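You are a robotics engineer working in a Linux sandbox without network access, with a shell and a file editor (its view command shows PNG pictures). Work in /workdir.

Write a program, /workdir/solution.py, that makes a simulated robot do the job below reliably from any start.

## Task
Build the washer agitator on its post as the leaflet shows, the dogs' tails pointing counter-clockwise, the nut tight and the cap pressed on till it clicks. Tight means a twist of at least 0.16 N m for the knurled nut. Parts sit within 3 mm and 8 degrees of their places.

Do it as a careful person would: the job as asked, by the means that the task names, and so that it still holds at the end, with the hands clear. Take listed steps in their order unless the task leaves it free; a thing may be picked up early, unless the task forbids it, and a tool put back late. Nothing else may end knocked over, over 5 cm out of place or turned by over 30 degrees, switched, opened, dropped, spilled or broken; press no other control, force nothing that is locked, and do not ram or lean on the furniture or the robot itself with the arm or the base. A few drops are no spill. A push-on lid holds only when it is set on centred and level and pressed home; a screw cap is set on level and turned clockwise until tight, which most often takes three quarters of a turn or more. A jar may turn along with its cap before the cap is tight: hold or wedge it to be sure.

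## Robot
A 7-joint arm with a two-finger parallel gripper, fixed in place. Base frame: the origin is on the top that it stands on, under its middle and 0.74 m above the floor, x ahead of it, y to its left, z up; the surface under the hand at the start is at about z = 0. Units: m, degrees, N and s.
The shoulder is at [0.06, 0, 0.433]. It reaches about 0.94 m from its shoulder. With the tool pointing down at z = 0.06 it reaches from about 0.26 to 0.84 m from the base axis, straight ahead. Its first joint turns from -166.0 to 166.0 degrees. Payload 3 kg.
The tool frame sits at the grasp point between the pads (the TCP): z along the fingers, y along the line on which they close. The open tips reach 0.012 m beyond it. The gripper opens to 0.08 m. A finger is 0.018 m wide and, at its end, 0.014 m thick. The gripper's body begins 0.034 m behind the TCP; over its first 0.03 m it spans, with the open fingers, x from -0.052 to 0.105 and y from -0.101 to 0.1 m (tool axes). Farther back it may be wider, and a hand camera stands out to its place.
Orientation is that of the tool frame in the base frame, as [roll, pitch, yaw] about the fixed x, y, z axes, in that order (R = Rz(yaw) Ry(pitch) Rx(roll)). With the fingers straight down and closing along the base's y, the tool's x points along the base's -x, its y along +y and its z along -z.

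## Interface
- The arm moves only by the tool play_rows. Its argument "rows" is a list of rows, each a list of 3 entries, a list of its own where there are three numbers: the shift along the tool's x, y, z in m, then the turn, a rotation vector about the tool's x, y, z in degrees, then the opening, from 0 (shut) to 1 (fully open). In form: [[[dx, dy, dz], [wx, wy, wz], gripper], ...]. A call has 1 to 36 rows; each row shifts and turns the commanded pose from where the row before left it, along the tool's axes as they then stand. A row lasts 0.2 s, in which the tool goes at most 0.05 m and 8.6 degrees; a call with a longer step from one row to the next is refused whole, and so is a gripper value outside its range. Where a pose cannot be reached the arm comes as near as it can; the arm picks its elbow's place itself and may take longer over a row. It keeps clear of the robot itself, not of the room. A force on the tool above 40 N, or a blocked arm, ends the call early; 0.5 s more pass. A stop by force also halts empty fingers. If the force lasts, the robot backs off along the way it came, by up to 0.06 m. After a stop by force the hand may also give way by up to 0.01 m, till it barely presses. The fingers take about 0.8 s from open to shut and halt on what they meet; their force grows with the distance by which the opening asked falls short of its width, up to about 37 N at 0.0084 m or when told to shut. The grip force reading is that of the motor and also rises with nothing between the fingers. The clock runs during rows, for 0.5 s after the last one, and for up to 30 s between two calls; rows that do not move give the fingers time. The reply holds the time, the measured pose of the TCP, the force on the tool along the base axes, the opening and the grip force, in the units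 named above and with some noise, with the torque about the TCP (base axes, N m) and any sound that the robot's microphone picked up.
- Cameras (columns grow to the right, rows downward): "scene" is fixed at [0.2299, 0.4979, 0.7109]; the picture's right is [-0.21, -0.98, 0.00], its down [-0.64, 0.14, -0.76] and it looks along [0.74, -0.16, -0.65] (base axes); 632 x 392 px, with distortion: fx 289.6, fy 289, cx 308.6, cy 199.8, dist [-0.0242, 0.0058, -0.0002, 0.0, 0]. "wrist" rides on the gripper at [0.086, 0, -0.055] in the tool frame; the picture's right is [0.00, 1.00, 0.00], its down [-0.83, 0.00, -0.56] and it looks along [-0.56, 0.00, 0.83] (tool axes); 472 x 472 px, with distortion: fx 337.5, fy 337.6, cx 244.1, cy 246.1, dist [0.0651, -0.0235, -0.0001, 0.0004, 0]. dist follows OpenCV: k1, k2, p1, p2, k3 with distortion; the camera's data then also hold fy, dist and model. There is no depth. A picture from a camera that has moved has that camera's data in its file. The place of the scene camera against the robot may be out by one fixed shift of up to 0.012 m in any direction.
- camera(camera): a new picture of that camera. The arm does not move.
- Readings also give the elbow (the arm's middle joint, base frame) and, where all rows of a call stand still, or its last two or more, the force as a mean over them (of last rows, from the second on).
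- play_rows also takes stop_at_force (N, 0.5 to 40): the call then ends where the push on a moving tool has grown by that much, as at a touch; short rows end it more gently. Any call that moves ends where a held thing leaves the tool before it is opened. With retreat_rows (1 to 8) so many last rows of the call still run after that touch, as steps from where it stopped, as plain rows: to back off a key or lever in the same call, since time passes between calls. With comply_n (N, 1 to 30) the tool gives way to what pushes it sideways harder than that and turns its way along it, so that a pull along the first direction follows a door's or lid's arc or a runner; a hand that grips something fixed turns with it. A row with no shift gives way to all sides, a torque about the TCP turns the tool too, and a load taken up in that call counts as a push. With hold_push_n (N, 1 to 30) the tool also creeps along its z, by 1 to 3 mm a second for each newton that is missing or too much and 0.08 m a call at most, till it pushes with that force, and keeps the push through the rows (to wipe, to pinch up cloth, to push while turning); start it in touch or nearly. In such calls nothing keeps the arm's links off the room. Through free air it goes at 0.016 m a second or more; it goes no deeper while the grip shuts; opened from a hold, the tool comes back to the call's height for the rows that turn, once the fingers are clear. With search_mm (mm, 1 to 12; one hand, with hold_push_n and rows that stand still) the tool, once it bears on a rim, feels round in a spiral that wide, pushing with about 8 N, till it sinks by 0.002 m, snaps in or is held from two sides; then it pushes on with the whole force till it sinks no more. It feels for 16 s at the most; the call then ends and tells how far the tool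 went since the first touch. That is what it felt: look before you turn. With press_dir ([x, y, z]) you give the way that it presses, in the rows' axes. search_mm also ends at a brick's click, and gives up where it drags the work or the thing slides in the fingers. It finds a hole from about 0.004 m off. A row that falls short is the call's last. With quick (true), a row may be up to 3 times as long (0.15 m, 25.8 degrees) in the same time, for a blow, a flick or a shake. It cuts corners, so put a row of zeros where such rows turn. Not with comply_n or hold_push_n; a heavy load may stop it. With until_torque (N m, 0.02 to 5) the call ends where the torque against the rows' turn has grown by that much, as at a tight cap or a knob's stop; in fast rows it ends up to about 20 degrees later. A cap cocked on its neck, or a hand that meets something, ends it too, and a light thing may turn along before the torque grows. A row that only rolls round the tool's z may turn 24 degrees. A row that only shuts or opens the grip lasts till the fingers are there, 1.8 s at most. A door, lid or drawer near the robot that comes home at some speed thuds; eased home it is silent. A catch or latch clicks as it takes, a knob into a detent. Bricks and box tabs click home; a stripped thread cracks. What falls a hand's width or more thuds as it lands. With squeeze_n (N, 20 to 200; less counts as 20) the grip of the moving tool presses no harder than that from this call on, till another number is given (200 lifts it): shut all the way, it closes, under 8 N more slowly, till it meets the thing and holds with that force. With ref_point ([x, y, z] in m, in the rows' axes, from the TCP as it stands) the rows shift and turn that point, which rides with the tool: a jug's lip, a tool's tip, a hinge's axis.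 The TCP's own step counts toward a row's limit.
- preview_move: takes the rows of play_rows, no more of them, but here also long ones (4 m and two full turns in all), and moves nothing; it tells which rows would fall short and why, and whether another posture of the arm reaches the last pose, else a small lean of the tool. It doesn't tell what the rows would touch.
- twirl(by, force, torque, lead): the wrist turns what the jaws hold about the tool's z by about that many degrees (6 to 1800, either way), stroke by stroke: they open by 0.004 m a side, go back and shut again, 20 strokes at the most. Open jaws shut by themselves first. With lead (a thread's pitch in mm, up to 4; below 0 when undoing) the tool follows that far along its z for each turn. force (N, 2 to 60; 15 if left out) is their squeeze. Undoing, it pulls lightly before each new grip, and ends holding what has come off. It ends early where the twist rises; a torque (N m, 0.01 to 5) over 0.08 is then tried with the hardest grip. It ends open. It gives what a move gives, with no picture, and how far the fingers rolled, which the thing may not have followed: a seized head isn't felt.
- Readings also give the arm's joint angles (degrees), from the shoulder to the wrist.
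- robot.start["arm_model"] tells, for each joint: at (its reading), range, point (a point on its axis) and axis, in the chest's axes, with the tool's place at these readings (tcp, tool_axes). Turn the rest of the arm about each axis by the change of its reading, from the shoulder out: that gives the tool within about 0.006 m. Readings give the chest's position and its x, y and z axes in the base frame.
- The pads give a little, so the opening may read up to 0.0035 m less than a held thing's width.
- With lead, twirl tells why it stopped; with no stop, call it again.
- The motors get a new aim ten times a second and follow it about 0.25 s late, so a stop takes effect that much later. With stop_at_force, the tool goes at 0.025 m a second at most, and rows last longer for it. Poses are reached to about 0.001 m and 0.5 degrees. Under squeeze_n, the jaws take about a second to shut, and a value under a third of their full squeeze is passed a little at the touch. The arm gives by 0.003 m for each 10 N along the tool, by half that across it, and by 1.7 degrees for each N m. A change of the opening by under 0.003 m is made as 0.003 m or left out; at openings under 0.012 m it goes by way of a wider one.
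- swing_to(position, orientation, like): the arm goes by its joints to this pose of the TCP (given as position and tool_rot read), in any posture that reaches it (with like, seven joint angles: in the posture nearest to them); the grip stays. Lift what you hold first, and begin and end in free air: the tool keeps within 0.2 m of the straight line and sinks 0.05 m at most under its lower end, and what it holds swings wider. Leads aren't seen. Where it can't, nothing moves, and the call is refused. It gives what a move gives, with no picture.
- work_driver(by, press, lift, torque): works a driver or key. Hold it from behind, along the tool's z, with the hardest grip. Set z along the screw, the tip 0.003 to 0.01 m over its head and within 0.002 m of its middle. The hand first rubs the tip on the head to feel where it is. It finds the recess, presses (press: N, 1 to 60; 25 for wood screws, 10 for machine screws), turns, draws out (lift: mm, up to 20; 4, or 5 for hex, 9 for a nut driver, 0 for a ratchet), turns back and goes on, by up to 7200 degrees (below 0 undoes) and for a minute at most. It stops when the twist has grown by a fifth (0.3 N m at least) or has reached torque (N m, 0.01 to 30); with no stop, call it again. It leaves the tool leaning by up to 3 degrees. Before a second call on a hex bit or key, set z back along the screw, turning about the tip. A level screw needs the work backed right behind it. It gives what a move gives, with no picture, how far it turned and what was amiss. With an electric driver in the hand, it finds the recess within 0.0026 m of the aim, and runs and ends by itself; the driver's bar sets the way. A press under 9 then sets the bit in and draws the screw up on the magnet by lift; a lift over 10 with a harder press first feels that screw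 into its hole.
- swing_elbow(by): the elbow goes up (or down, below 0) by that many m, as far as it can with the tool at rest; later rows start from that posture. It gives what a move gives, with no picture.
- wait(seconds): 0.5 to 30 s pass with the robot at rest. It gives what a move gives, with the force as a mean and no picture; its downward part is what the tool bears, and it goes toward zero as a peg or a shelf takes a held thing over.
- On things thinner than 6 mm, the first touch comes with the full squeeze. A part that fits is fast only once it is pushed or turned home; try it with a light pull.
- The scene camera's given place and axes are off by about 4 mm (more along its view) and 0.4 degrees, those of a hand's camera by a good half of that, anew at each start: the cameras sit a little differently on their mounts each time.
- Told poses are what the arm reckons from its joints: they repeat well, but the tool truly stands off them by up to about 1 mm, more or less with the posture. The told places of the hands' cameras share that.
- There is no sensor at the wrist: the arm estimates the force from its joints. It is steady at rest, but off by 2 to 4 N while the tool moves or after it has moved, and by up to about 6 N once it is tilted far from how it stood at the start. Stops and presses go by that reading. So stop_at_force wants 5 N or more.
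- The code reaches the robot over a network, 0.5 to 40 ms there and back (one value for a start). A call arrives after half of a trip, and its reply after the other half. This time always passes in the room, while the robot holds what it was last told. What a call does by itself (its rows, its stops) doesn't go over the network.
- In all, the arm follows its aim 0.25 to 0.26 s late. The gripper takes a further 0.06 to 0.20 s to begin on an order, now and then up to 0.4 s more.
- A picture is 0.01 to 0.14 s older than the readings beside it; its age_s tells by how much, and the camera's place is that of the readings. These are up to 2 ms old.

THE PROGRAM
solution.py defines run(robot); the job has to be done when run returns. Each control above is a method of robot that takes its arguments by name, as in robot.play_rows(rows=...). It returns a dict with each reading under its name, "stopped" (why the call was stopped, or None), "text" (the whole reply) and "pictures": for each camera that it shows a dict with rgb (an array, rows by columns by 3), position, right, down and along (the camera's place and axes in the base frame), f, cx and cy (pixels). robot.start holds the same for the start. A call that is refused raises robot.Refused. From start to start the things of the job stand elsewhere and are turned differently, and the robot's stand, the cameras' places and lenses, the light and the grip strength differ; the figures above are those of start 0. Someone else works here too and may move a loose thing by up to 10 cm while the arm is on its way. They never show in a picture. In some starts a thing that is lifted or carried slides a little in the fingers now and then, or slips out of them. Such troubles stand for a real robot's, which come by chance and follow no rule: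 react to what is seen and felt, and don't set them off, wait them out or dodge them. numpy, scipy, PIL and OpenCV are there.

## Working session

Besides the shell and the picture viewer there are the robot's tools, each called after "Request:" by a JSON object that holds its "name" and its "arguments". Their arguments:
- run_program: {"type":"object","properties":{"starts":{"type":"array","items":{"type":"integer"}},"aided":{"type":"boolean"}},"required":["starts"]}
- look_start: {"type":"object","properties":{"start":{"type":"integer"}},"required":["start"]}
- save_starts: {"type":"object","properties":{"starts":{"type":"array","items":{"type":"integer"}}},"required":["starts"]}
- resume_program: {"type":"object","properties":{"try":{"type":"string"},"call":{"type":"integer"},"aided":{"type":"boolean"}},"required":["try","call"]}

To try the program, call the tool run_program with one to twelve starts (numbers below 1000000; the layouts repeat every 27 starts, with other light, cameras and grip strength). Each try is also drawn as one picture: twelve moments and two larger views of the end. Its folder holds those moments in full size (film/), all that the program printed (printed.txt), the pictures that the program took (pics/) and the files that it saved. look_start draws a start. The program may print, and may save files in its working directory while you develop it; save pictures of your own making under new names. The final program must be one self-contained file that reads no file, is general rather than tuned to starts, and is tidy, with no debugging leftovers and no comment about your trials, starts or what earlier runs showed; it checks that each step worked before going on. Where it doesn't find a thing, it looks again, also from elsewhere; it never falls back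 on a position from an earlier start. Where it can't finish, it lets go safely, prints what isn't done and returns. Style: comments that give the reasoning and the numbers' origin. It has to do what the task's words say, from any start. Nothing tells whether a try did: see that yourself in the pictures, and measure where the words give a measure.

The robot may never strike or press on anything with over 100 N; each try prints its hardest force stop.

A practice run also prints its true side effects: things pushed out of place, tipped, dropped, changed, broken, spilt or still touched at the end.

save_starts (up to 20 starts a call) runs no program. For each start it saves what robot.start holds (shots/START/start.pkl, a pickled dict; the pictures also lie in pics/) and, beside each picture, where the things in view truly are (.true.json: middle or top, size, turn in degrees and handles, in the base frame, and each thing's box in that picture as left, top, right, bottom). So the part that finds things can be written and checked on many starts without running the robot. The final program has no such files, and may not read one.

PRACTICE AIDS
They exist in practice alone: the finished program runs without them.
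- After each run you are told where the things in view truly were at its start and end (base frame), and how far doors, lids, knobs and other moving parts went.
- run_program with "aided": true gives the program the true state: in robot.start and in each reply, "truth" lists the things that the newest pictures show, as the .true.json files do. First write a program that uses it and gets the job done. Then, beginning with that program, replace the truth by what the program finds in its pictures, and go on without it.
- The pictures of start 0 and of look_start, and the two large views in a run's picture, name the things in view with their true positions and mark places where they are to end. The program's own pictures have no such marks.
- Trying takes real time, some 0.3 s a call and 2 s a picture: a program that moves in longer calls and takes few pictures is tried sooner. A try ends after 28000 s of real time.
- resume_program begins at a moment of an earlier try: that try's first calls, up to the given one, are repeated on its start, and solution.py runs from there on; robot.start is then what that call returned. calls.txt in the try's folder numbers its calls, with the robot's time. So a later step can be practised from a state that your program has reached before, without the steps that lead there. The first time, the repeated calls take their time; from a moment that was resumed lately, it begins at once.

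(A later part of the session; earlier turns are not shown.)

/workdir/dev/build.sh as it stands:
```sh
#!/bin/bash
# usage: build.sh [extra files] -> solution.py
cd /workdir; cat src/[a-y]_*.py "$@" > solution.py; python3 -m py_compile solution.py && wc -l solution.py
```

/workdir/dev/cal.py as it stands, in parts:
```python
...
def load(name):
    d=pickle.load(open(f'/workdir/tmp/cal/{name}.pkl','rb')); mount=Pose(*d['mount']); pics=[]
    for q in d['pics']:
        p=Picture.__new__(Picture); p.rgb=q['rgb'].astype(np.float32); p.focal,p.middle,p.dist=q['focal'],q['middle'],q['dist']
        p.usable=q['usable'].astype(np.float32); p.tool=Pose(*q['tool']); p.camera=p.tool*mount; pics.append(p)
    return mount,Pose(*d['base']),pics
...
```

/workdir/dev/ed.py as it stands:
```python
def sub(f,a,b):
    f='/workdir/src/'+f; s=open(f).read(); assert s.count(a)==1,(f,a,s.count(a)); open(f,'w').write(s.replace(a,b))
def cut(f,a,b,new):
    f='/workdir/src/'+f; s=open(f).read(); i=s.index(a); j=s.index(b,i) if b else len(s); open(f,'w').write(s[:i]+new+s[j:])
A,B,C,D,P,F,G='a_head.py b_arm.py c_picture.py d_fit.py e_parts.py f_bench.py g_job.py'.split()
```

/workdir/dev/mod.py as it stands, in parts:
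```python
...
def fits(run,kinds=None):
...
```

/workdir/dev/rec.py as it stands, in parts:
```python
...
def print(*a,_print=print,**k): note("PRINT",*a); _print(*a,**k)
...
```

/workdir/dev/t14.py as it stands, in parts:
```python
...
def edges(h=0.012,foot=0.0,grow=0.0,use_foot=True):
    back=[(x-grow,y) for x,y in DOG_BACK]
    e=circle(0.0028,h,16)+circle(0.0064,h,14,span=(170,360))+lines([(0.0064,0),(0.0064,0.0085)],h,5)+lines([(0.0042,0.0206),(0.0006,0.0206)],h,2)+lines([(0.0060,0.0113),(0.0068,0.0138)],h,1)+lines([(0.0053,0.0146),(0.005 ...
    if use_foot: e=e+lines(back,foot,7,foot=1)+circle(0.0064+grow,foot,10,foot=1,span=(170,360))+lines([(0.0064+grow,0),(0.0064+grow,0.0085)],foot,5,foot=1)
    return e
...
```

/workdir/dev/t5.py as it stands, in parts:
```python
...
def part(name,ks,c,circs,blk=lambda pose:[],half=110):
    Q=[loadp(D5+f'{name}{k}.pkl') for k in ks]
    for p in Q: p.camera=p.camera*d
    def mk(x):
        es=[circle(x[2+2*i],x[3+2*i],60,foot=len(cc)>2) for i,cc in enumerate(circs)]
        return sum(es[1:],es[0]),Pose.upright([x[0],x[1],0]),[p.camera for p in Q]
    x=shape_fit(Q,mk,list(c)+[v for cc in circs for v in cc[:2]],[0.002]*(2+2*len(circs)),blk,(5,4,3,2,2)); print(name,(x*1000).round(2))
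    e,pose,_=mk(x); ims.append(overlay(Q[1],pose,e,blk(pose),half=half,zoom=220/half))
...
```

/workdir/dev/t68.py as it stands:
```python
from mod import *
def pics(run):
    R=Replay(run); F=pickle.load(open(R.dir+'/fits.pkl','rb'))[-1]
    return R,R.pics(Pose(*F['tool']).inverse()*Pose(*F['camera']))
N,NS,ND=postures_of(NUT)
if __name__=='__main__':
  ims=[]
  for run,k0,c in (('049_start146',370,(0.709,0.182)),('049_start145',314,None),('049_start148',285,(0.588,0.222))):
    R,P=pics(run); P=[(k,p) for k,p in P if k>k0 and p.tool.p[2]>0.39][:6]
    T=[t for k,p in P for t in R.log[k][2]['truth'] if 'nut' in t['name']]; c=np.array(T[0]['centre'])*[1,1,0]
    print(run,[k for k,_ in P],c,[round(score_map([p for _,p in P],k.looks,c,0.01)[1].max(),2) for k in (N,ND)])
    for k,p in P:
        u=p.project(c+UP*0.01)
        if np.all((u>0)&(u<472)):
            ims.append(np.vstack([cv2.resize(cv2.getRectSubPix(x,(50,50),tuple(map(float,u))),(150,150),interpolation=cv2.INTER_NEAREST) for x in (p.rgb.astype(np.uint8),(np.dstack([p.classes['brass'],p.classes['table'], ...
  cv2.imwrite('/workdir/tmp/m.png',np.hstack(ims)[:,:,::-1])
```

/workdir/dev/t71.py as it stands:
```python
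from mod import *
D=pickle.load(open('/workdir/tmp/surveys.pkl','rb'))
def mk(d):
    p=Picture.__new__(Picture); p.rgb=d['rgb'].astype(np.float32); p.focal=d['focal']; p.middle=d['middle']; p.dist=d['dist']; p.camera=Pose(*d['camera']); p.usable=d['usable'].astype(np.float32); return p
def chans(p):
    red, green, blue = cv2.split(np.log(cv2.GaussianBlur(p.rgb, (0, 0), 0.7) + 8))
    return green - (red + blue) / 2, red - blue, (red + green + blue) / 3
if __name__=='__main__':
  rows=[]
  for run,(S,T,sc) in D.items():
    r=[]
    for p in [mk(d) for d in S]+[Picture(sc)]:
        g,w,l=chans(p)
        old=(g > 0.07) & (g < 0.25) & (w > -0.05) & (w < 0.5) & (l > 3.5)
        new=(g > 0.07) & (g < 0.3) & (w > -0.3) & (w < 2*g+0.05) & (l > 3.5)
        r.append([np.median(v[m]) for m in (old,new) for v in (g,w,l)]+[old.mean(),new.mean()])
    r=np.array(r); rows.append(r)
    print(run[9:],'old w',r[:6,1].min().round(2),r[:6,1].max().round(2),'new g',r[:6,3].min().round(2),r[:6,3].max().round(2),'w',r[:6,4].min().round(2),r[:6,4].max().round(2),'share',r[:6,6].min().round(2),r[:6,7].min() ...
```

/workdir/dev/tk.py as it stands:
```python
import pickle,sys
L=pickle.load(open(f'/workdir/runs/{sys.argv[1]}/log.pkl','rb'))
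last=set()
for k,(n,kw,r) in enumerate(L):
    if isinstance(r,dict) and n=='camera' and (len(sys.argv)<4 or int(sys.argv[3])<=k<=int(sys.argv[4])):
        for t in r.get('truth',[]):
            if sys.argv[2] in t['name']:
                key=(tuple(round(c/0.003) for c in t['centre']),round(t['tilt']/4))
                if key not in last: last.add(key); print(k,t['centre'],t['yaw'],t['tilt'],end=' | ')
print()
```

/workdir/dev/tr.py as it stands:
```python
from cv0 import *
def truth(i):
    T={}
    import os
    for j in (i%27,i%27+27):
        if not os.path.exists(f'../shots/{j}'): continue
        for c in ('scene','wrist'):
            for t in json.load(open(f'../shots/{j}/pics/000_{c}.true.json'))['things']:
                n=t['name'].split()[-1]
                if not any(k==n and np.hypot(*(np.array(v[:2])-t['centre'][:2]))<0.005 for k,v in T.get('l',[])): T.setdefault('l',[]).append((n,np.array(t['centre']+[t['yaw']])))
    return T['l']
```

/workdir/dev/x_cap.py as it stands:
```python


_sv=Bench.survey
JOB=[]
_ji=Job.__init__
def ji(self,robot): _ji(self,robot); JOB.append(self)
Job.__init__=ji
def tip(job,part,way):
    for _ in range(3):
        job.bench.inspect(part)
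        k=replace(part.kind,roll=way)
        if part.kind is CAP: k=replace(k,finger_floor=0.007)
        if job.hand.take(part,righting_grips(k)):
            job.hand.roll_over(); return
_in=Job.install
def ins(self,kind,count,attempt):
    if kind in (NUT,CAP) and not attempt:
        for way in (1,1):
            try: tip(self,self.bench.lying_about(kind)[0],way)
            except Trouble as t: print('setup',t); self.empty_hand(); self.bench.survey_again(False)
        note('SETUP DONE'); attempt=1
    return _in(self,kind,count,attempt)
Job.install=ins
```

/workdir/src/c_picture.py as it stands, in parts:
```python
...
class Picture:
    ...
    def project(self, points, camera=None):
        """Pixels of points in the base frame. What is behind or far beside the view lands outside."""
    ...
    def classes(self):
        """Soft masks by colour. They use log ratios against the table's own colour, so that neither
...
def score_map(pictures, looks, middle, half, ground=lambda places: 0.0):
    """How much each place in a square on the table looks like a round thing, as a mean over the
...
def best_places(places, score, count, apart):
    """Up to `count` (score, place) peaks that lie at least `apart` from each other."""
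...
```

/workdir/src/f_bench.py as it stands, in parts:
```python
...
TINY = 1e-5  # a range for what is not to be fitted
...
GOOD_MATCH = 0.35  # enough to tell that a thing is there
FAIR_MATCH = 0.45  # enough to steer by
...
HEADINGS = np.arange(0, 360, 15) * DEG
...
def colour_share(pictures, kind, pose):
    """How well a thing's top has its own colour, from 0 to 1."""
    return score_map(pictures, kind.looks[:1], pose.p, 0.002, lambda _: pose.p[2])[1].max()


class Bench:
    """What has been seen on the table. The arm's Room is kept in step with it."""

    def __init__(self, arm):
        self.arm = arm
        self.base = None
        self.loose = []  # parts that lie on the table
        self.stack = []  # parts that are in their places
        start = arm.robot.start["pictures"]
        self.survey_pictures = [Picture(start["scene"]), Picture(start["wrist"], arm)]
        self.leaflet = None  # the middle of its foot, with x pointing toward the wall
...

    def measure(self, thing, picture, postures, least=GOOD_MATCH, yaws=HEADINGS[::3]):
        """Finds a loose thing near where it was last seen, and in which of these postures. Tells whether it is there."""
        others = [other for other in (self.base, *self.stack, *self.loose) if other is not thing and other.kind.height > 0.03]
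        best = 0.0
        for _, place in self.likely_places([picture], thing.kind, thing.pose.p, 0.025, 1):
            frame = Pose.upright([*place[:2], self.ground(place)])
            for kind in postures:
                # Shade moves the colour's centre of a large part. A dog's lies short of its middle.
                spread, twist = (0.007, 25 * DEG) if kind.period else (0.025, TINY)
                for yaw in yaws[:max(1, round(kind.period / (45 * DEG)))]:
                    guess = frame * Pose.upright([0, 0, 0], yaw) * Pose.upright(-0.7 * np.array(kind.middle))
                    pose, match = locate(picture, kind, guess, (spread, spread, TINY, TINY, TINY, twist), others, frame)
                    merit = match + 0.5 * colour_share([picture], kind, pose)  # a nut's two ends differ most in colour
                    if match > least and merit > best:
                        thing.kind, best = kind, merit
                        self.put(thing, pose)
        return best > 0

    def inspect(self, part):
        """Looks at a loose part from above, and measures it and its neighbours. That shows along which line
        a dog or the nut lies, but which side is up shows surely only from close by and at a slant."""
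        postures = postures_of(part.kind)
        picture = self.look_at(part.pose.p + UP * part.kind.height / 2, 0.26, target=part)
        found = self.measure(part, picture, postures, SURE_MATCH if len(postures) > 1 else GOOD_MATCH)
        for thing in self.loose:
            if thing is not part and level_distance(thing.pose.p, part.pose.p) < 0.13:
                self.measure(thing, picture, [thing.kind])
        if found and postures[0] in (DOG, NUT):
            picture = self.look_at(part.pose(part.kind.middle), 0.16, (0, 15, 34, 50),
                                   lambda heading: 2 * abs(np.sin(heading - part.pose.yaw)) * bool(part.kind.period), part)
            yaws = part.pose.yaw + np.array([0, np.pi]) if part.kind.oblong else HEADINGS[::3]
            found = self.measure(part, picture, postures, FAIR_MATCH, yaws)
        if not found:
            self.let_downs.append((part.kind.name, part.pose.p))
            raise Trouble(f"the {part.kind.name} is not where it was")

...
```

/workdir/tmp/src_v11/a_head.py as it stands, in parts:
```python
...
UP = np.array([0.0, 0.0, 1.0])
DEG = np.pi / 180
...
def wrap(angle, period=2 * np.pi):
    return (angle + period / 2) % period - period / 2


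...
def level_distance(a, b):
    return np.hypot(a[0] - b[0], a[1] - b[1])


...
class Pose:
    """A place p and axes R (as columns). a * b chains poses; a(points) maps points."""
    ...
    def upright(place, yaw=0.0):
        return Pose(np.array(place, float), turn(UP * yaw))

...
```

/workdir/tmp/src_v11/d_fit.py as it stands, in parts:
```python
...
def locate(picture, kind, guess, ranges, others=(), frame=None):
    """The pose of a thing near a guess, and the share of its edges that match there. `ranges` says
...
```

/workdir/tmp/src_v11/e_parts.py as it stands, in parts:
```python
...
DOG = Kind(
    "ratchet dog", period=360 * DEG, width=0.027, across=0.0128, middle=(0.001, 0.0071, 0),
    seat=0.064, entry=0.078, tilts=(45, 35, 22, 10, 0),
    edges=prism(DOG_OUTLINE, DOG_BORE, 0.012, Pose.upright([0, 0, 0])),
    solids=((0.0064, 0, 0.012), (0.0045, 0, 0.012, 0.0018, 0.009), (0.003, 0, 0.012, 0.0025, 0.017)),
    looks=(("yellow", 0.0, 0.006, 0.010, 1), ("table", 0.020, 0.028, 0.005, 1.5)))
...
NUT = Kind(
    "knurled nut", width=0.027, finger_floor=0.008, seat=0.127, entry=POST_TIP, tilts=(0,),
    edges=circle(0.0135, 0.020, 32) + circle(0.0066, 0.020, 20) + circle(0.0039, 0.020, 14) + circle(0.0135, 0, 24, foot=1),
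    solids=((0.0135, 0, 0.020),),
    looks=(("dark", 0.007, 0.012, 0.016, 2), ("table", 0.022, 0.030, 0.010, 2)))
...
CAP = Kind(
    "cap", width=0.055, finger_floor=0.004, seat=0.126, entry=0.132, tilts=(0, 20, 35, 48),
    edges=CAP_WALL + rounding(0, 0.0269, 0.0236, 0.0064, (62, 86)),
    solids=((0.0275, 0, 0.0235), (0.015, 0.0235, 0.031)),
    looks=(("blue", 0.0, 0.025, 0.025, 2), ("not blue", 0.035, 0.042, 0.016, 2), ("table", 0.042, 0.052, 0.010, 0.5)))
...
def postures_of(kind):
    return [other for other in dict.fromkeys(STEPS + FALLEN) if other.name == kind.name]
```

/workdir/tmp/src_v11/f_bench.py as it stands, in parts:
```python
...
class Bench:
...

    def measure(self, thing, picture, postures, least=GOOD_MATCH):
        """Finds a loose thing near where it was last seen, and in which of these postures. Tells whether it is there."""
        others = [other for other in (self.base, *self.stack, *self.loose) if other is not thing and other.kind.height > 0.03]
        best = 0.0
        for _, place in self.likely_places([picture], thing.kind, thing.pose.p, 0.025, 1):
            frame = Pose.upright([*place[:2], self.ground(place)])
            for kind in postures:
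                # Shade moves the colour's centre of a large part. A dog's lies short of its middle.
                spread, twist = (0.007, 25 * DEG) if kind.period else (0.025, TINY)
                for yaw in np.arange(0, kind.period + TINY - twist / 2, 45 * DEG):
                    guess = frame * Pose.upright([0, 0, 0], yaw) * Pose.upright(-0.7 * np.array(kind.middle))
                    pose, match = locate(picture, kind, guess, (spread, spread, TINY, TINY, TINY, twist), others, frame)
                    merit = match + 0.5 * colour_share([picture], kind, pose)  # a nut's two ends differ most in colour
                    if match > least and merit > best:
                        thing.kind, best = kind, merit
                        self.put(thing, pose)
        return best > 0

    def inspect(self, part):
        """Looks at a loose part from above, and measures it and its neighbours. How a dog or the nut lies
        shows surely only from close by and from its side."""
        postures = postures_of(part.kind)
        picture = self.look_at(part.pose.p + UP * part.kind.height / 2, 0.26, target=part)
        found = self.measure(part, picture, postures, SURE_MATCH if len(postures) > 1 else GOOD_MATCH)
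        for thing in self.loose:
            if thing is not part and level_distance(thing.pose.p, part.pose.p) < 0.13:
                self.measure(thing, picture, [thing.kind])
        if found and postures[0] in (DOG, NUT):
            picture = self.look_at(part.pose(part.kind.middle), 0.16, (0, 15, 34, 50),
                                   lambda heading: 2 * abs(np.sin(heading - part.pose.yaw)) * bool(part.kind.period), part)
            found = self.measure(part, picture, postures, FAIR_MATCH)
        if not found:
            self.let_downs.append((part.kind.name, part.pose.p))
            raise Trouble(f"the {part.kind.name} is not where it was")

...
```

View /workdir/tmp/m.png

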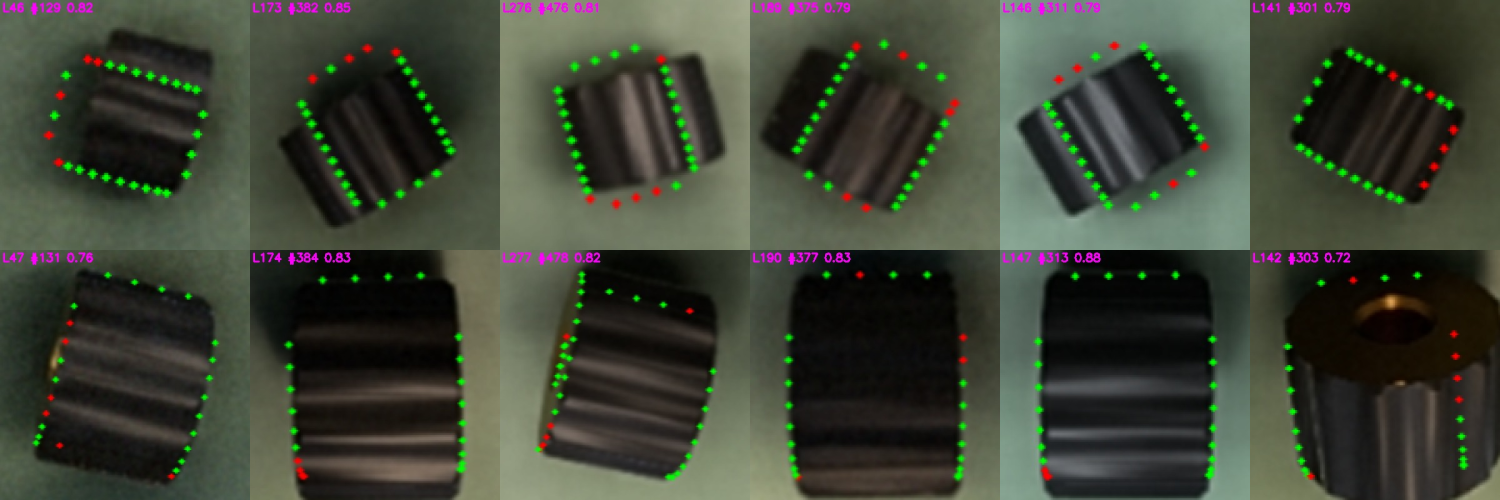

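```bash
cd /workdir/dev; cp ../tmp/src_v11/f_bench.py ../src/f_bench.py; cat > t76.py <<'EOF'
from mod import *
from multiprocessing import Pool
def outline_share(picture, kind, pose):
    inside = np.zeros_like(picture.usable)
    cv2.fillConvexPoly(inside, cv2.convexHull(np.round(picture.project(pose(kind.edges.points))).astype(np.int32)), 1)
    patch = picture.classes["not table"] * cv2.dilate(inside, np.ones((31, 31)))
    return np.sum(np.minimum(patch, inside) * picture.usable) / (np.sum(np.maximum(patch, inside) * picture.usable) + 1)
def cands(f):
    p=f['picture']; kind0=f['kind']; out=[]
    maps=[score_map([p],looks,f['frame'].p,0.025) for looks in {k.looks for k in postures_of(kind0)}]
    pk=best_places(maps[0][0],np.max([s for _,s in maps],axis=0),1,0.03)
    if not pk: return out
    frame=Pose.upright([*pk[0][1][:2],f['frame'].p[2]])
    for n,kind in enumerate(postures_of(kind0)):
        spread, twist = (0.007, 25 * DEG) if kind.period else (0.025, TINY)
        for yaw in np.arange(0, kind.period + TINY - twist / 2, 45 * DEG):
            guess = frame * Pose.upright([0, 0, 0], yaw) * Pose.upright(-0.7 * np.array(kind.middle))
            pose, match = locate(p, kind, guess, (spread, spread, TINY, TINY, TINY, twist), f['others'], frame)
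            out.append((n,pose.yaw/DEG,match,colour_share([p],kind,pose),outline_share(p,kind,pose),*pose.p[:2]))
    return np.array(out)
def one(d):
    run=os.path.basename(d); out=[]
    for f in fits(run):
        if f['who']!='bench_measure' or f['kind'] not in (DOG,NUT,CAP): continue
        p=f['picture']
        if level_distance(p.project(f['pose'].p),(240,245))>90: continue
        T=[t for t in f['truth'] or [] if f['kind'].name in t['name'] and level_distance(t['centre'],f['pose'].p)<0.025]
        if not T: continue
        if T[0]['tilt']<5 and (f['i']%5) and run<'046': continue
        out.append((run,f['i'],f['kind'].name,T[0],np.linalg.norm(p.camera.p-f['pose'].p)<0.2,cands(f)))
    return out
if __name__=='__main__':
    with Pool(2) as p: out=sum(p.map(one,sorted(glob.glob('/workdir/runs/04[0-9]_*')+glob.glob('/workdir/runs/050_*')),1),[])
    pickle.dump(out,open('/workdir/tmp/cands.pkl','wb')); print(len(out))
EOF
export OMP_NUM_THREADS=1 OPENBLAS_NUM_THREADS=1; time python3 t76.py
```

```text
581
real	5m18.081s
user	9m48.289s
sys	0m25.839s
```

```bash
cd /workdir/dev; cat > t77.py <<'EOF'
from mod import *
out=pickle.load(open('/workdir/tmp/cands.pkl','rb'))
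import collections
for w in (0,0.5,1,1.5):
    stats=collections.defaultdict(list)
    for run,i,name,T,close,c in out:
        if not len(c): continue
        tilt=T['tilt']; post=0 if tilt<30 else 1 if tilt<120 else 2
        merit=c[:,2]+0.5*c[:,3]+w*c[:,4]
        cls=np.minimum(c[:,0],1) if name=='ratchet dog' else c[:,0]
        if name=='ratchet dog': cls=np.where(c[:,0]==3,2,cls)
        right=cls==post
        if post==1 or name=='ratchet dog':
            ref=np.argmax(np.where(right,c[:,2]+2*c[:,4],-1))
            right&=np.abs(wrap((c[:,1]-c[ref,1])*DEG,np.pi))<30*DEG
        stats[name,post,bool(close)].append((merit[right].max()-merit[~right].max(),run,i))
    print('w',w)
    for k in sorted(stats):
        v=sorted(stats[k]); print('  ',k,len(v),'neg',sum(x[0]<0 for x in v),[round(float(x[0]),2) for x in v[:5]],v[0][1:])
EOF
python3 t77.py
```

```text
w 0
   ('cap', 0, False) 55 neg 0 [0.21, 0.29, 0.31, 0.31, 0.31] ('049_start145', 202)
   ('cap', 0, True) 16 neg 0 [0.16, 0.16, 0.21, 0.28, 0.28] ('046_start140', 33)
   ('cap', 1, False) 31 neg 0 [0.36, 0.39, 0.39, 0.4, 0.43] ('049_start146', 316)
   ('cap', 1, True) 3 neg 3 [-0.21, -0.17, -0.1] ('047_start140', 29)
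   ('cap', 2, False) 16 neg 0 [0.13, 0.14, 0.19, 0.19, 0.19] ('048_start142', 23)
   ('knurled nut', 0, False) 49 neg 0 [0.15, 0.19, 0.22, 0.23, 0.23] ('047_start140', 37)
   ('knurled nut', 0, True) 46 neg 0 [0.25, 0.29, 0.35, 0.36, 0.37] ('050_start148', 164)
   ('knurled nut', 1, False) 35 neg 5 [-0.09, -0.03, -0.01, -0.01, -0.01] ('049_start144', 173)
   ('knurled nut', 1, True) 34 neg 7 [-0.22, -0.17, -0.14, -0.13, -0.12] ('050_start148', 137)
   ('knurled nut', 2, False) 5 neg 0 [0.02, 0.27, 0.33, 0.44, 0.54] ('049_start145', 178)
   ('knurled nut', 2, True) 5 neg 0 [0.21, 0.3, 0.33, 0.55, 0.6] ('048_start143', 59)
   ('ratchet dog', 0, False) 143 neg 0 [0.01, 0.02, 0.05, 0.05, 0.05] ('043_start106', 110)
   ('ratchet dog', 0, True) 123 neg 0 [0.08, 0.09, 0.09, 0.09, 0.1] ('049_start149', 118)
   ('ratchet dog', 1, False) 9 neg 0 [0.28, 0.33, 0.38, 0.4, 0.41] ('042_start102', 94)
   ('ratchet dog', 1, True) 9 neg 0 [0.4, 0.41, 0.41, 0.44, 0.45] ('043_start113', 104)
   ('ratchet dog', 2, False) 1 neg 0 [0.09] ('045_start129', 108)
   ('ratchet dog', 2, True) 1 neg 0 [0.12] ('045_start129', 110)
w 0.5
   ('cap', 0, False) 55 neg 0 [0.35, 0.36, 0.37, 0.37, 0.38] ('049_start145', 202)
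   ('cap', 0, True) 16 neg 0 [0.27, 0.31, 0.32, 0.36, 0.39] ('046_start140', 33)
   ('cap', 1, False) 31 neg 0 [0.49, 0.51, 0.53, 0.54, 0.54] ('049_start146', 316)
   ('cap', 1, True) 3 neg 3 [-0.28, -0.28, -0.22] ('047_start140', 29)
   ('cap', 2, False) 16 neg 0 [0.15, 0.23, 0.23, 0.23, 0.25] ('048_start142', 23)
   ('knurled nut', 0, False) 49 neg 0 [0.28, 0.28, 0.28, 0.31, 0.31] ('040_start66', 150)
   ('knurled nut', 0, True) 46 neg 0 [0.31, 0.34, 0.35, 0.38, 0.4] ('048_start140', 42)
   ('knurled nut', 1, False) 35 neg 1 [-0.04, 0.05, 0.08, 0.08, 0.09] ('049_start144', 173)
   ('knurled nut', 1, True) 34 neg 5 [-0.15, -0.12, -0.09, -0.08, -0.08] ('050_start148', 137)
   ('knurled nut', 2, False) 5 neg 0 [0.02, 0.27, 0.39, 0.48, 0.56] ('049_start145', 178)
   ('knurled nut', 2, True) 5 neg 0 [0.2, 0.31, 0.33, 0.55, 0.6] ('048_start143', 59)
   ('ratchet dog', 0, False) 143 neg 0 [0.01, 0.02, 0.05, 0.05, 0.06] ('043_start106', 110)
   ('ratchet dog', 0, True) 123 neg 0 [0.1, 0.11, 0.11, 0.11, 0.11] ('050_start151', 57)
   ('ratchet dog', 1, False) 9 neg 0 [0.37, 0.39, 0.42, 0.49, 0.5] ('042_start102', 94)
   ('ratchet dog', 1, True) 9 neg 0 [0.41, 0.43, 0.43, 0.47, 0.48] ('043_start113', 104)
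   ('ratchet dog', 2, False) 1 neg 0 [0.11] ('045_start129', 108)
   ('ratchet dog', 2, True) 1 neg 0 [0.12] ('045_start129', 110)
w 1
   ('cap', 0, False) 55 neg 0 [0.37, 0.38, 0.39, 0.39, 0.4] ('049_start145', 222)
   ('cap', 0, True) 16 neg 0 [0.38, 0.39, 0.43, 0.44, 0.47] ('046_start140', 33)
   ('cap', 1, False) 31 neg 0 [0.61, 0.62, 0.64, 0.65, 0.66] ('049_start146', 316)
   ('cap', 1, True) 3 neg 3 [-0.38, -0.38, -0.34] ('047_start140', 29)
   ('cap', 2, False) 16 neg 0 [0.18, 0.25, 0.26, 0.26, 0.28] ('048_start142', 23)
   ('knurled nut', 0, False) 49 neg 0 [0.3, 0.33, 0.34, 0.35, 0.35] ('049_start144', 168)
   ('knurled nut', 0, True) 46 neg 0 [0.33, 0.34, 0.35, 0.37, 0.39] ('048_start140', 42)
   ('knurled nut', 1, False) 35 neg 1 [-0.0, 0.1, 0.12, 0.14, 0.16] ('049_start144', 173)
   ('knurled nut', 1, True) 34 neg 5 [-0.08, -0.08, -0.05, -0.04, -0.04] ('050_start148', 137)
   ('knurled nut', 2, False) 5 neg 0 [0.02, 0.27, 0.44, 0.48, 0.58] ('049_start145', 178)
   ('knurled nut', 2, True) 5 neg 0 [0.2, 0.31, 0.33, 0.54, 0.6] ('048_start143', 59)
   ('ratchet dog', 0, False) 143 neg 0 [0.01, 0.02, 0.04, 0.05, 0.05] ('043_start106', 110)
   ('ratchet dog', 0, True) 123 neg 0 [0.11, 0.11, 0.12, 0.13, 0.13] ('050_start151', 57)
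   ('ratchet dog', 1, False) 9 neg 0 [0.41, 0.46, 0.5, 0.58, 0.61] ('043_start113', 102)
   ('ratchet dog', 1, True) 9 neg 0 [0.42, 0.44, 0.44, 0.49, 0.51] ('043_start113', 104)
   ('ratchet dog', 2, False) 1 neg 0 [0.11] ('045_start129', 108)
   ('ratchet dog', 2, True) 1 neg 0 [0.13] ('045_start129', 110)
w 1.5
   ('cap', 0, False) 55 neg 0 [0.38, 0.38, 0.4, 0.41, 0.41] ('042_start94', 135)
   ('cap', 0, True) 16 neg 0 [0.43, 0.46, 0.47, 0.5, 0.5] ('047_start140', 14)
   ('cap', 1, False) 31 neg 0 [0.69, 0.74, 0.74, 0.74, 0.75] ('048_start143', 29)
   ('cap', 1, True) 3 neg 3 [-0.48, -0.48, -0.45] ('047_start140', 29)
   ('cap', 2, False) 16 neg 0 [0.21, 0.27, 0.28, 0.29, 0.3] ('048_start142', 23)
   ('knurled nut', 0, False) 49 neg 0 [0.33, 0.36, 0.38, 0.39, 0.4] ('049_start144', 168)
   ('knurled nut', 0, True) 46 neg 0 [0.34, 0.35, 0.36, 0.37, 0.37] ('050_start148', 164)
   ('knurled nut', 1, False) 35 neg 0 [0.04, 0.11, 0.14, 0.2, 0.21] ('049_start144', 173)
   ('knurled nut', 1, True) 34 neg 4 [-0.03, -0.01, -0.0, -0.0, 0.01] ('050_start151', 129)
   ('knurled nut', 2, False) 5 neg 0 [0.02, 0.27, 0.46, 0.48, 0.6] ('049_start145', 178)
   ('knurled nut', 2, True) 5 neg 0 [0.19, 0.31, 0.33, 0.54, 0.6] ('048_start143', 59)
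   ('ratchet dog', 0, False) 143 neg 0 [0.01, 0.02, 0.02, 0.02, 0.04] ('042_start100', 55)
   ('ratchet dog', 0, True) 123 neg 0 [0.12, 0.12, 0.12, 0.12, 0.14] ('050_start151', 57)
   ('ratchet dog', 1, False) 9 neg 0 [0.42, 0.55, 0.58, 0.67, 0.71] ('043_start113', 102)
   ('ratchet dog', 1, True) 9 neg 0 [0.43, 0.46, 0.46, 0.52, 0.53] ('043_start113', 104)
   ('ratchet dog', 2, False) 1 neg 0 [0.11] ('045_start129', 108)
   ('ratchet dog', 2, True) 1 neg 0 [0.13] ('045_start129', 110)
```

```bash
cd /workdir/dev; python3 - <<'EOF'
from ed import *
sub(F,"def measure(self, thing, picture, postures, least=GOOD_MATCH):","def measure(self, thing, picture, postures, least=GOOD_MATCH, yaws=HEADINGS[::3]):")
sub(F,"for yaw in np.arange(0, kind.period + TINY - twist / 2, 45 * DEG):","for yaw in yaws[:max(1, round(kind.period / (45 * DEG)))]:")
sub(F,'''Looks at a loose part from above, and measures it and its neighbours. How a dog or the nut lies
        shows surely only from close by and from its side."""''','''Looks at a loose part from above, and measures it and its neighbours. That shows along which line
        a dog or the nut lies, but which side is up shows surely only from close by and at a slant."""''')
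sub(F,"""            found = self.measure(part, picture, postures, FAIR_MATCH)
""","""            yaws = part.pose.yaw + np.array([0, np.pi]) if part.kind.oblong else HEADINGS[::3]
            found = self.measure(part, picture, postures, FAIR_MATCH, yaws)
""")
sub(F,"""                    merit = match + 0.5 * colour_share([picture], kind, pose)  # a nut's two ends differ most in colour
""","""                    # Edges alone can mislead: a nut's two ends differ most in colour, and its knurls pass for its outline.
                    merit = match + 0.5 * colour_share([picture], kind, pose) + 1.5 * outline_share(picture, kind, pose)
""")
sub(F,'''

class Bench:''','''

def outline_share(picture, kind, pose):
    """How well a thing's outline covers the patch that stands out from the table there, from 0 to 1."""
    inside = np.zeros_like(picture.usable)
    cv2.fillConvexPoly(inside, cv2.convexHull(np.round(picture.project(pose(kind.edges.points))).astype(np.int32)), 1)
    patch = picture.classes["not table"] * cv2.dilate(inside, np.ones((31, 31)))
    return np.sum(np.minimum(patch, inside) * picture.usable) / (np.sum(np.maximum(patch, inside) * picture.usable) + 1)


class Bench:''')
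EOF
cd /workdir; dev/build.sh dev/rec.py dev/x_cap.py
```

```text
1967 solution.py
```

Request:
{"name": "run_program", "arguments": {"starts": [151,152,153,154], "aided": true}}

```text
start 151: the program ran to its end; ended at 1089 s after 598 calls; force stops 0; side effects: none; picture: runs/051_start151/film.png
truly, at the start (base frame, m): bearing ring middle [0.598, -0.007, 0.005], turned -37.0 degrees; ratchet cam middle [0.558, -0.114, 0.017], turned 163.0 degrees; ratchet dog middle [0.628, 0.151, 0.006], turned -42.0 degrees; ratchet dog middle [0.715, -0.004, 0.006], turned 55.0 degrees; ratchet dog middle [0.384, -0.092, 0.006], turned -12.0 degrees; ratchet dog middle [0.563, 0.177, 0.006], turned 110.0 degrees; dog keeper middle [0.855, -0.012, 0.008], turned 132.0 degrees; spiral auger middle [0.259, 0.045, 0.041], turned 177.0 degrees; knurled nut middle [0.307, 0.18, 0.01], turned -150.0 degrees; agitator cap middle [0.431, 0.204, 0.016], turned 108.0 degrees
truly, at the end (base frame, m): spiral auger middle [0.445, 0.027, 0.091], turned 151.0 degrees; agitator cap middle [0.44, 0.03, 0.141], turned -120.0 degrees; leaflet middle [0.434, -0.307, 0.133], turned -175.0 degrees
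Fitting the ratchet cam: a move was cut short (stopped in row 7: the held thing left the tool; the commanded pose is now the measured one).
Fitting the ratchet dog: the ratchet dog has slid in the fingers.
Fitting the knurled nut: the knurled nut is not where it was.
Fitting the knurled nut: the knurled nut is not where it was.
setup a move was cut short (the held thing left the tool; the commanded pose is now the measured one)
The agitator is built.
calls 599 real 638 cpu 85

start 152: the program ran to its end; ended at 950 s after 515 calls; force stops 0; side effects: none; picture: runs/051_start152/film.png
truly, at the start (base frame, m): bearing ring middle [0.533, 0.312, 0.005], turned 107.0 degrees; ratchet cam middle [0.461, -0.013, 0.017], turned -110.0 degrees; ratchet dog middle [0.694, 0.193, 0.006], turned -7.0 degrees; ratchet dog middle [0.835, 0.187, 0.006], turned 168.0 degrees; ratchet dog middle [0.615, 0.014, 0.006], turned -85.0 degrees; ratchet dog middle [0.616, 0.346, 0.006], turned -106.0 degrees; dog keeper middle [0.81, 0.017, 0.008], turned -126.0 degrees; spiral auger middle [0.271, 0.097, 0.041], turned -159.0 degrees; knurled nut middle [0.344, 0.213, 0.01], turned -84.0 degrees; agitator cap middle [0.306, 0.311, 0.016], turned -154.0 degrees; leaflet middle [0.505, -0.211, 0.133], turned -171.0 degrees
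truly, at the end (base frame, m): spiral auger middle [0.495, 0.13, 0.091], turned -174.0 degrees; agitator cap middle [0.49, 0.13, 0.141], turned -16.0 degrees; leaflet middle [0.505, -0.211, 0.133], turned -171.0 degrees
Fitting the dog keeper: the dog keeper is not where it was.
The agitator is built.
calls 516 real 589 cpu 66

start 153: the program ran to its end; ended at 1062 s after 583 calls; force stops 0; side effects: none; picture: runs/051_start153/film.png
truly, at the start (base frame, m): bearing ring middle [0.382, 0.18, 0.005], turned -116.0 degrees; ratchet cam middle [0.852, 0.064, 0.017], turned -16.0 degrees; ratchet dog middle [0.774, -0.078, 0.006], turned -76.0 degrees; ratchet dog middle [0.599, 0.213, 0.006], turned 180.0 degrees; ratchet dog middle [0.496, 0.183, 0.006], turned -135.0 degrees; ratchet dog middle [0.816, 0.194, 0.006], turned -80.0 degrees; dog keeper middle [0.495, -0.124, 0.008], turned 9.0 degrees; spiral auger middle [0.31, -0.11, 0.041], turned 149.0 degrees; knurled nut middle [0.644, 0.185, 0.01], turned -91.0 degrees; agitator cap middle [0.264, 0.059, 0.016], turned 28.0 degrees; leaflet middle [0.578, -0.316, 0.133], turned 177.0 degrees
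truly, at the end (base frame, m): spiral auger middle [0.495, 0.03, 0.091], turned 179.0 degrees; agitator cap middle [0.489, 0.03, 0.141], turned 105.0 degrees; leaflet middle [0.578, -0.316, 0.133], turned 177.0 degrees
Fitting the ratchet cam: a move was cut short (the held thing left the tool; the commanded pose is now the measured one).
Fitting the dog keeper: a move was cut short (stopped in row 7: the held thing left the tool; the commanded pose is now the measured one).
Fitting the knurled nut: a move was cut short (stopped in row 5: the held thing left the tool; the commanded pose is now the measured one).
The agitator is built.
calls 584 real 605 cpu 83

start 154: the program ran to its end; ended at 901 s after 516 calls; force stops 0; side effects: none; picture: runs/051_start154/film.png
truly, at the start (base frame, m): bearing ring middle [0.619, 0.265, 0.005], turned 176.0 degrees; ratchet cam middle [0.689, 0.113, 0.017], turned 2.0 degrees; ratchet dog middle [0.789, 0.337, 0.006], turned 11.0 degrees; ratchet dog middle [0.703, 0.211, 0.006], turned -34.0 degrees; ratchet dog middle [0.491, -0.026, 0.006], turned 145.0 degrees; ratchet dog middle [0.852, 0.146, 0.006], turned -20.0 degrees; dog keeper middle [0.627, -0.018, 0.008], turned 54.0 degrees; spiral auger middle [0.315, 0.161, 0.041], turned -87.0 degrees; knurled nut middle [0.479, 0.268, 0.01], turned -58.0 degrees; agitator cap middle [0.416, -0.011, 0.016], turned -99.0 degrees
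truly, at the end (base frame, m): spiral auger middle [0.491, 0.136, 0.091], turned -102.0 degrees; agitator cap middle [0.49, 0.13, 0.141], turned 166.0 degrees; leaflet middle [0.438, -0.22, 0.133], turned 174.0 degrees
setup the cap is not where it was
The agitator is built.
calls 517 real 537 cpu 69
```

```bash
cd /workdir/runs; r=051_start151; grep -n "SETUP\|nut \|TROUBLE in ins\|parts" $r/notes.txt | grep -v "#.*play" | sed -n '/SETUP/,$p' | cut -c1-170 | head -50; cd ../dev; python3 tk.py $r nut
```

```text
509:SETUP DONE
510:install knurled nut  
518: L180 #366 ed nut m0.37 p[432.4 31.5 126.9] yaw-0.0 lean0.0 d[-6.8 1.9 0.0] r[-0. -0. -0.]
519: L181 #366 ed nut m0.48 p[432.4 31.6 126.6] yaw-0.0 lean0.6 d[0.1 0.1 -0.4] r[-0.5  0.4  0. ]
520: L182 #366 ed nut m0.37 p[432.5 29.6 129.9] yaw-0.0 lean0.0 d[-6.7 0.1 -0.0] r[-0. -0.  0.]
521: L183 #366 ed nut m0.25 p[432.5 29.7 129.8] yaw-0.0 lean0.9 d[-0.0 0.0 -0.1] r[-0.6  0.6 -0. ]
522: L184 #366 ed nut m0.35 p[432.7 27.6 132.9] yaw-0.0 lean0.0 d[-6.5 -2.0 -0.0] r[-0. -0.  0.]
523: L185 #366 ed nut m0.27 p[432.7 27.5 133.1] yaw-0.0 lean0.7 d[-0.0 -0.1 0.2] r[-0.   0.7  0. ]
524: L186 #366 ed nut m0.31 p[433.0 25.2 135.9] yaw-0.0 lean0.0 d[-6.2 -4.3 -0.0] r[ 0. -0. -0.]
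525: L187 #366 ed nut m0.17 p[433.0 25.2 136.1] yaw-0.0 lean1.2 d[-0.0 -0.1 0.2] r[ 1.2 -0.2  0. ]
526: L188 #366 ed nut m0.26 p[433.2 23.1 138.9] yaw-0.0 lean0.0 d[-6.0 -6.5 -0.0] r[ 0. -0. -0.]
527: L189 #366 ed nut m0.15 p[433.3 23.1 138.9] yaw-0.0 lean1.3 d[0.1 0.0 -0.1] r[-0.2  1.3  0. ]
528: L190 #366 ed nut m0.21 p[441.6 28.4 141.9] yaw-0.0 lean0.0 d[2.4 -1.1 -0.0] r[0. 0. 0.]
529: L191 #366 ed nut m0.21 p[441.6 28.4 142.1] yaw-0.0 lean0.7 d[-0.1 -0.1 0.2] r[ 0.6 -0.3  0. ]
530: L192 #366 ed nut m0.21 p[438.9 26.1 144.9] yaw-0.0 lean0.0 d[-0.3 -3.4 -0.0] r[ 0.  0. -0.]
531: L193 #366 ed nut m0.12 p[438.9 26.2 144.9] yaw-0.0 lean0.2 d[0.0 0.0 -0.1] r[-0.1 -0.2  0. ]
532: L194 #366 ed nut m0.19 p[437.0 25.0 147.9] yaw-0.0 lean0.0 d[-2.2 -4.6 -0.0] r[ 0. -0. -0.]
533: L195 #366 ed nut m0.11 p[436.9 25.0 147.8] yaw-0.0 lean1.3 d[-0.0 0.1 -0.2] r[-1.2 -0.5  0. ]
534: L196 #366 ed nut m0.25 p[434.4 23.6 150.9] yaw-0.0 lean0.0 d[-4.8 -5.9 -0.0] r[ 0. -0.  0.]
535: L197 #366 ed nut m0.07 p[434.4 23.7 150.6] yaw-0.0 lean1.7 d[0.0 0.1 -0.3] r[-1.7 -0.   0. ]
544:  parts cap[430 203]  nut[374 -23]
547: L198 #381 ed nut m0.54 p[366.0 -39.9 3.9] yaw1.5 lean0.0 d[-3.7 -4.6 0.0] r[ 0.  -0.   1.5] postures 0.41 0.54 0.31
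548:TROUBLE in inspect: the knurled nut is not where it was
549:TROUBLE in install: the knurled nut is not where it was
550:PRINT Fitting the knurled nut: the knurled nut is not where it was.
551:install knurled nut  
559: L199 #388 ed nut m0.32 p[440.6 25.8 126.9] yaw-0.0 lean0.0 d[1.4 -3.8 -0.0] r[ 0. -0.  0.]
560: L200 #388 ed nut m0.26 p[440.5 25.6 127.4] yaw-0.0 lean1.8 d[-0.0 -0.2 0.5] r[ 1.8 -0.1 -0. ]
561: L201 #388 ed nut m0.34 p[441.0 24.4 129.9] yaw-0.0 lean0.0 d[1.8 -5.1 -0.0] r[0. 0. 0.]
562: L202 #388 ed nut m0.25 p[441.0 24.4 130.0] yaw-0.0 lean0.5 d[0.0 -0.0 0.1] r[0.1 0.5 0. ]
563: L203 #388 ed nut m0.36 p[444.2 22.9 132.9] yaw-0.0 lean0.0 d[5.0 -6.7 -0.0] r[ 0.  0. -0.]
564: L204 #388 ed nut m0.22 p[444.2 22.9 133.0] yaw-0.0 lean1.1 d[0.0 -0.0 0.1] r[0.3 1.1 0. ]
565: L205 #388 ed nut m0.28 p[440.9 27.2 135.9] yaw-0.0 lean0.0 d[1.7 -2.4 -0.0] r[ 0.  0. -0.]
566: L206 #388 ed nut m0.18 p[441.0 27.3 135.7] yaw-0.1 lean1.3 d[0.0 0.1 -0.2] r[-1.1  0.5  0. ]
567: L207 #388 ed nut m0.27 p[443.8 24.7 138.9] yaw-0.0 lean0.0 d[4.6 -4.8 -0.0] r[0. 0. 0.]
568: L208 #388 ed nut m0.14 p[443.8 24.7 139.0] yaw-0.0 lean0.7 d[0.0 -0.0 0.0] r[-0.3  0.6 -0. ]
569: L209 #388 ed nut m0.24 p[441.9 29.3 141.9] yaw-0.0 lean0.0 d[2.7 -0.3 -0.0] r[-0.  0.  0.]
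570: L210 #388 ed nut m0.23 p[441.9 29.2 142.1] yaw-0.0 lean1.2 d[0.0 -0.0 0.1] r[1.1 0.5 0. ]
571: L211 #388 ed nut m0.22 p[442.8 27.5 144.9] yaw-0.0 lean0.0 d[3.6 -2.0 -0.0] r[-0.  0. -0.]
572: L212 #388 ed nut m0.11 p[442.8 27.6 144.8] yaw-0.0 lean0.8 d[-0.0 0.1 -0.2] r[-0.5 -0.5 -0. ]
573: L213 #388 ed nut m0.30 p[442.0 28.3 147.9] yaw-0.0 lean0.0 d[2.8 -1.3 -0.0] r[0. 0. 0.]
574: L214 #388 ed nut m0.11 p[441.9 28.4 147.7] yaw-0.0 lean1.6 d[-0.1 0.1 -0.3] r[-1.4 -0.8  0. ]
575: L215 #388 ed nut m0.25 p[442.2 26.3 150.9] yaw-0.0 lean0.0 d[3.0 -3.2 -0.0] r[0. 0. 0.]
576: L216 #388 ed nut m0.08 p[442.1 26.4 150.9] yaw-0.0 lean0.7 d[-0.0 0.0 -0.1] r[-0.4 -0.6  0. ]
585:  parts cap[430 203]  nut[391 -38]
588: L217 #403 ed nut m0.52 p[387.1 -43.2 3.9] yaw90.1 lean0.0 d[2.1 -0.4 0.0] r[-0.   0.   0.1] postures 0.35 0.52 0.46
589:TROUBLE in inspect: the knurled nut is not where it was
590:TROUBLE in install: the knurled nut is not where it was
591:PRINT Fitting the knurled nut: the knurled nut is not where it was.
592:install knurled nut  
3 [0.307, 0.18, 0.01] -150.0 0 | 333 [0.335, 0.196, 0.046] -150.0 1 | 342 [0.628, 0.181, 0.014] 90.0 90 | 352 [0.611, 0.18, 0.062] 91.0 90 | 364 [0.657, 0.075, 0.01] -120.0 180 | 435 [0.67, 0.051, 0.05] -120.0 180 | 442 [0.72, -0.081, 0.014] 30.0 90 | 452 [0.707, -0.056, 0.054] 29.0 90 | 459 [0.702, -0.056, 0.01] 30.0 0 | 469 [0.701, -0.056, 0.062] 30.0 0 | 473 [0.44, 0.029, 0.168] 105.0 0 | 476 [0.439, 0.031, 0.156] 105.0 0 | 479 [0.44, 0.03, 0.144] 105.0 0 | 489 [0.44, 0.03, 0.137] 105.0 0 | 
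```

```bash
cd /workdir/dev; cat > t78.py <<'EOF'
from t68 import *
out=[]
for d in sorted(glob.glob('/workdir/runs/04[89]_*')+glob.glob('/workdir/runs/05[01]_*')):
    run=os.path.basename(d); R,P=pics(run)
    S=[(k,p) for k,p in P if p.tool.p[2]>0.39]
    for j in range(0,len(S)-5,6):
        G=S[j:j+6]; T=[t for k,p in G for t in R.log[k][2].get('truth',[]) if 'nut' in t['name']]
        if not T:
            T=[t for k in range(G[0][0],0,-1) if not isinstance(R.log[k][2],str) for t in R.log[k][2].get('truth',[]) if 'nut' in t['name']][:1]
        if T and T[0]['tilt']>150:
            out.append((run,[dict(rgb=p.rgb.astype(np.uint8),focal=p.focal,middle=p.middle,dist=p.dist,camera=(p.camera.p,p.camera.R),usable=p.usable.astype(np.uint8)) for k,p in G],T[0]['centre']))
pickle.dump(out,open('/workdir/tmp/flipped.pkl','wb'))
from t71 import mk
ims=[]
for run,S,c in out:
    c=np.array(c)*[1,1,0]; row=[]; print(run,c)
    for p in map(mk,S):
        u=p.project(c+UP*0.01)
        if np.all((u>0)&(u<472)) and len(row)<2:
            k=p.classes
            row+=[np.vstack([cv2.resize(cv2.getRectSubPix(x,(44,44),tuple(map(float,u))),(110,110),interpolation=cv2.INTER_NEAREST) for x in (p.rgb.astype(np.uint8),(np.dstack([k['white'],k['table'],k['dark']])*255).astype(np.uint8),(np.dstack([k['brass'],k['yellow'],0*k['dark']])*255).astype(np.uint8))])]
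    ims+=row
ims+=[0*ims[0]]*(-len(ims)%13)
cv2.imwrite('/workdir/tmp/m.png',np.vstack([np.hstack(ims[i:i+13]) for i in range(0,len(ims),13)])[:,:,::-1])
EOF
python3 t78.py
```

```text
049_start145 [ 0.508 -0.476  0.   ]
049_start146 [0.709 0.182 0.   ]
049_start146 [0.709 0.182 0.   ]
049_start146 [0.709 0.182 0.   ]
049_start146 [0.709 0.182 0.   ]
049_start149 [ 0.736 -0.054  0.   ]
049_start149 [ 0.736 -0.054  0.   ]
051_start151 [0.657 0.075 0.   ]
051_start151 [0.657 0.075 0.   ]
051_start151 [0.657 0.075 0.   ]
051_start152 [0.549 0.333 0.   ]
051_start153 [0.72  0.104 0.   ]
051_start153 [0.728 0.091 0.   ]
051_start154 [0.816 0.04  0.   ]
```

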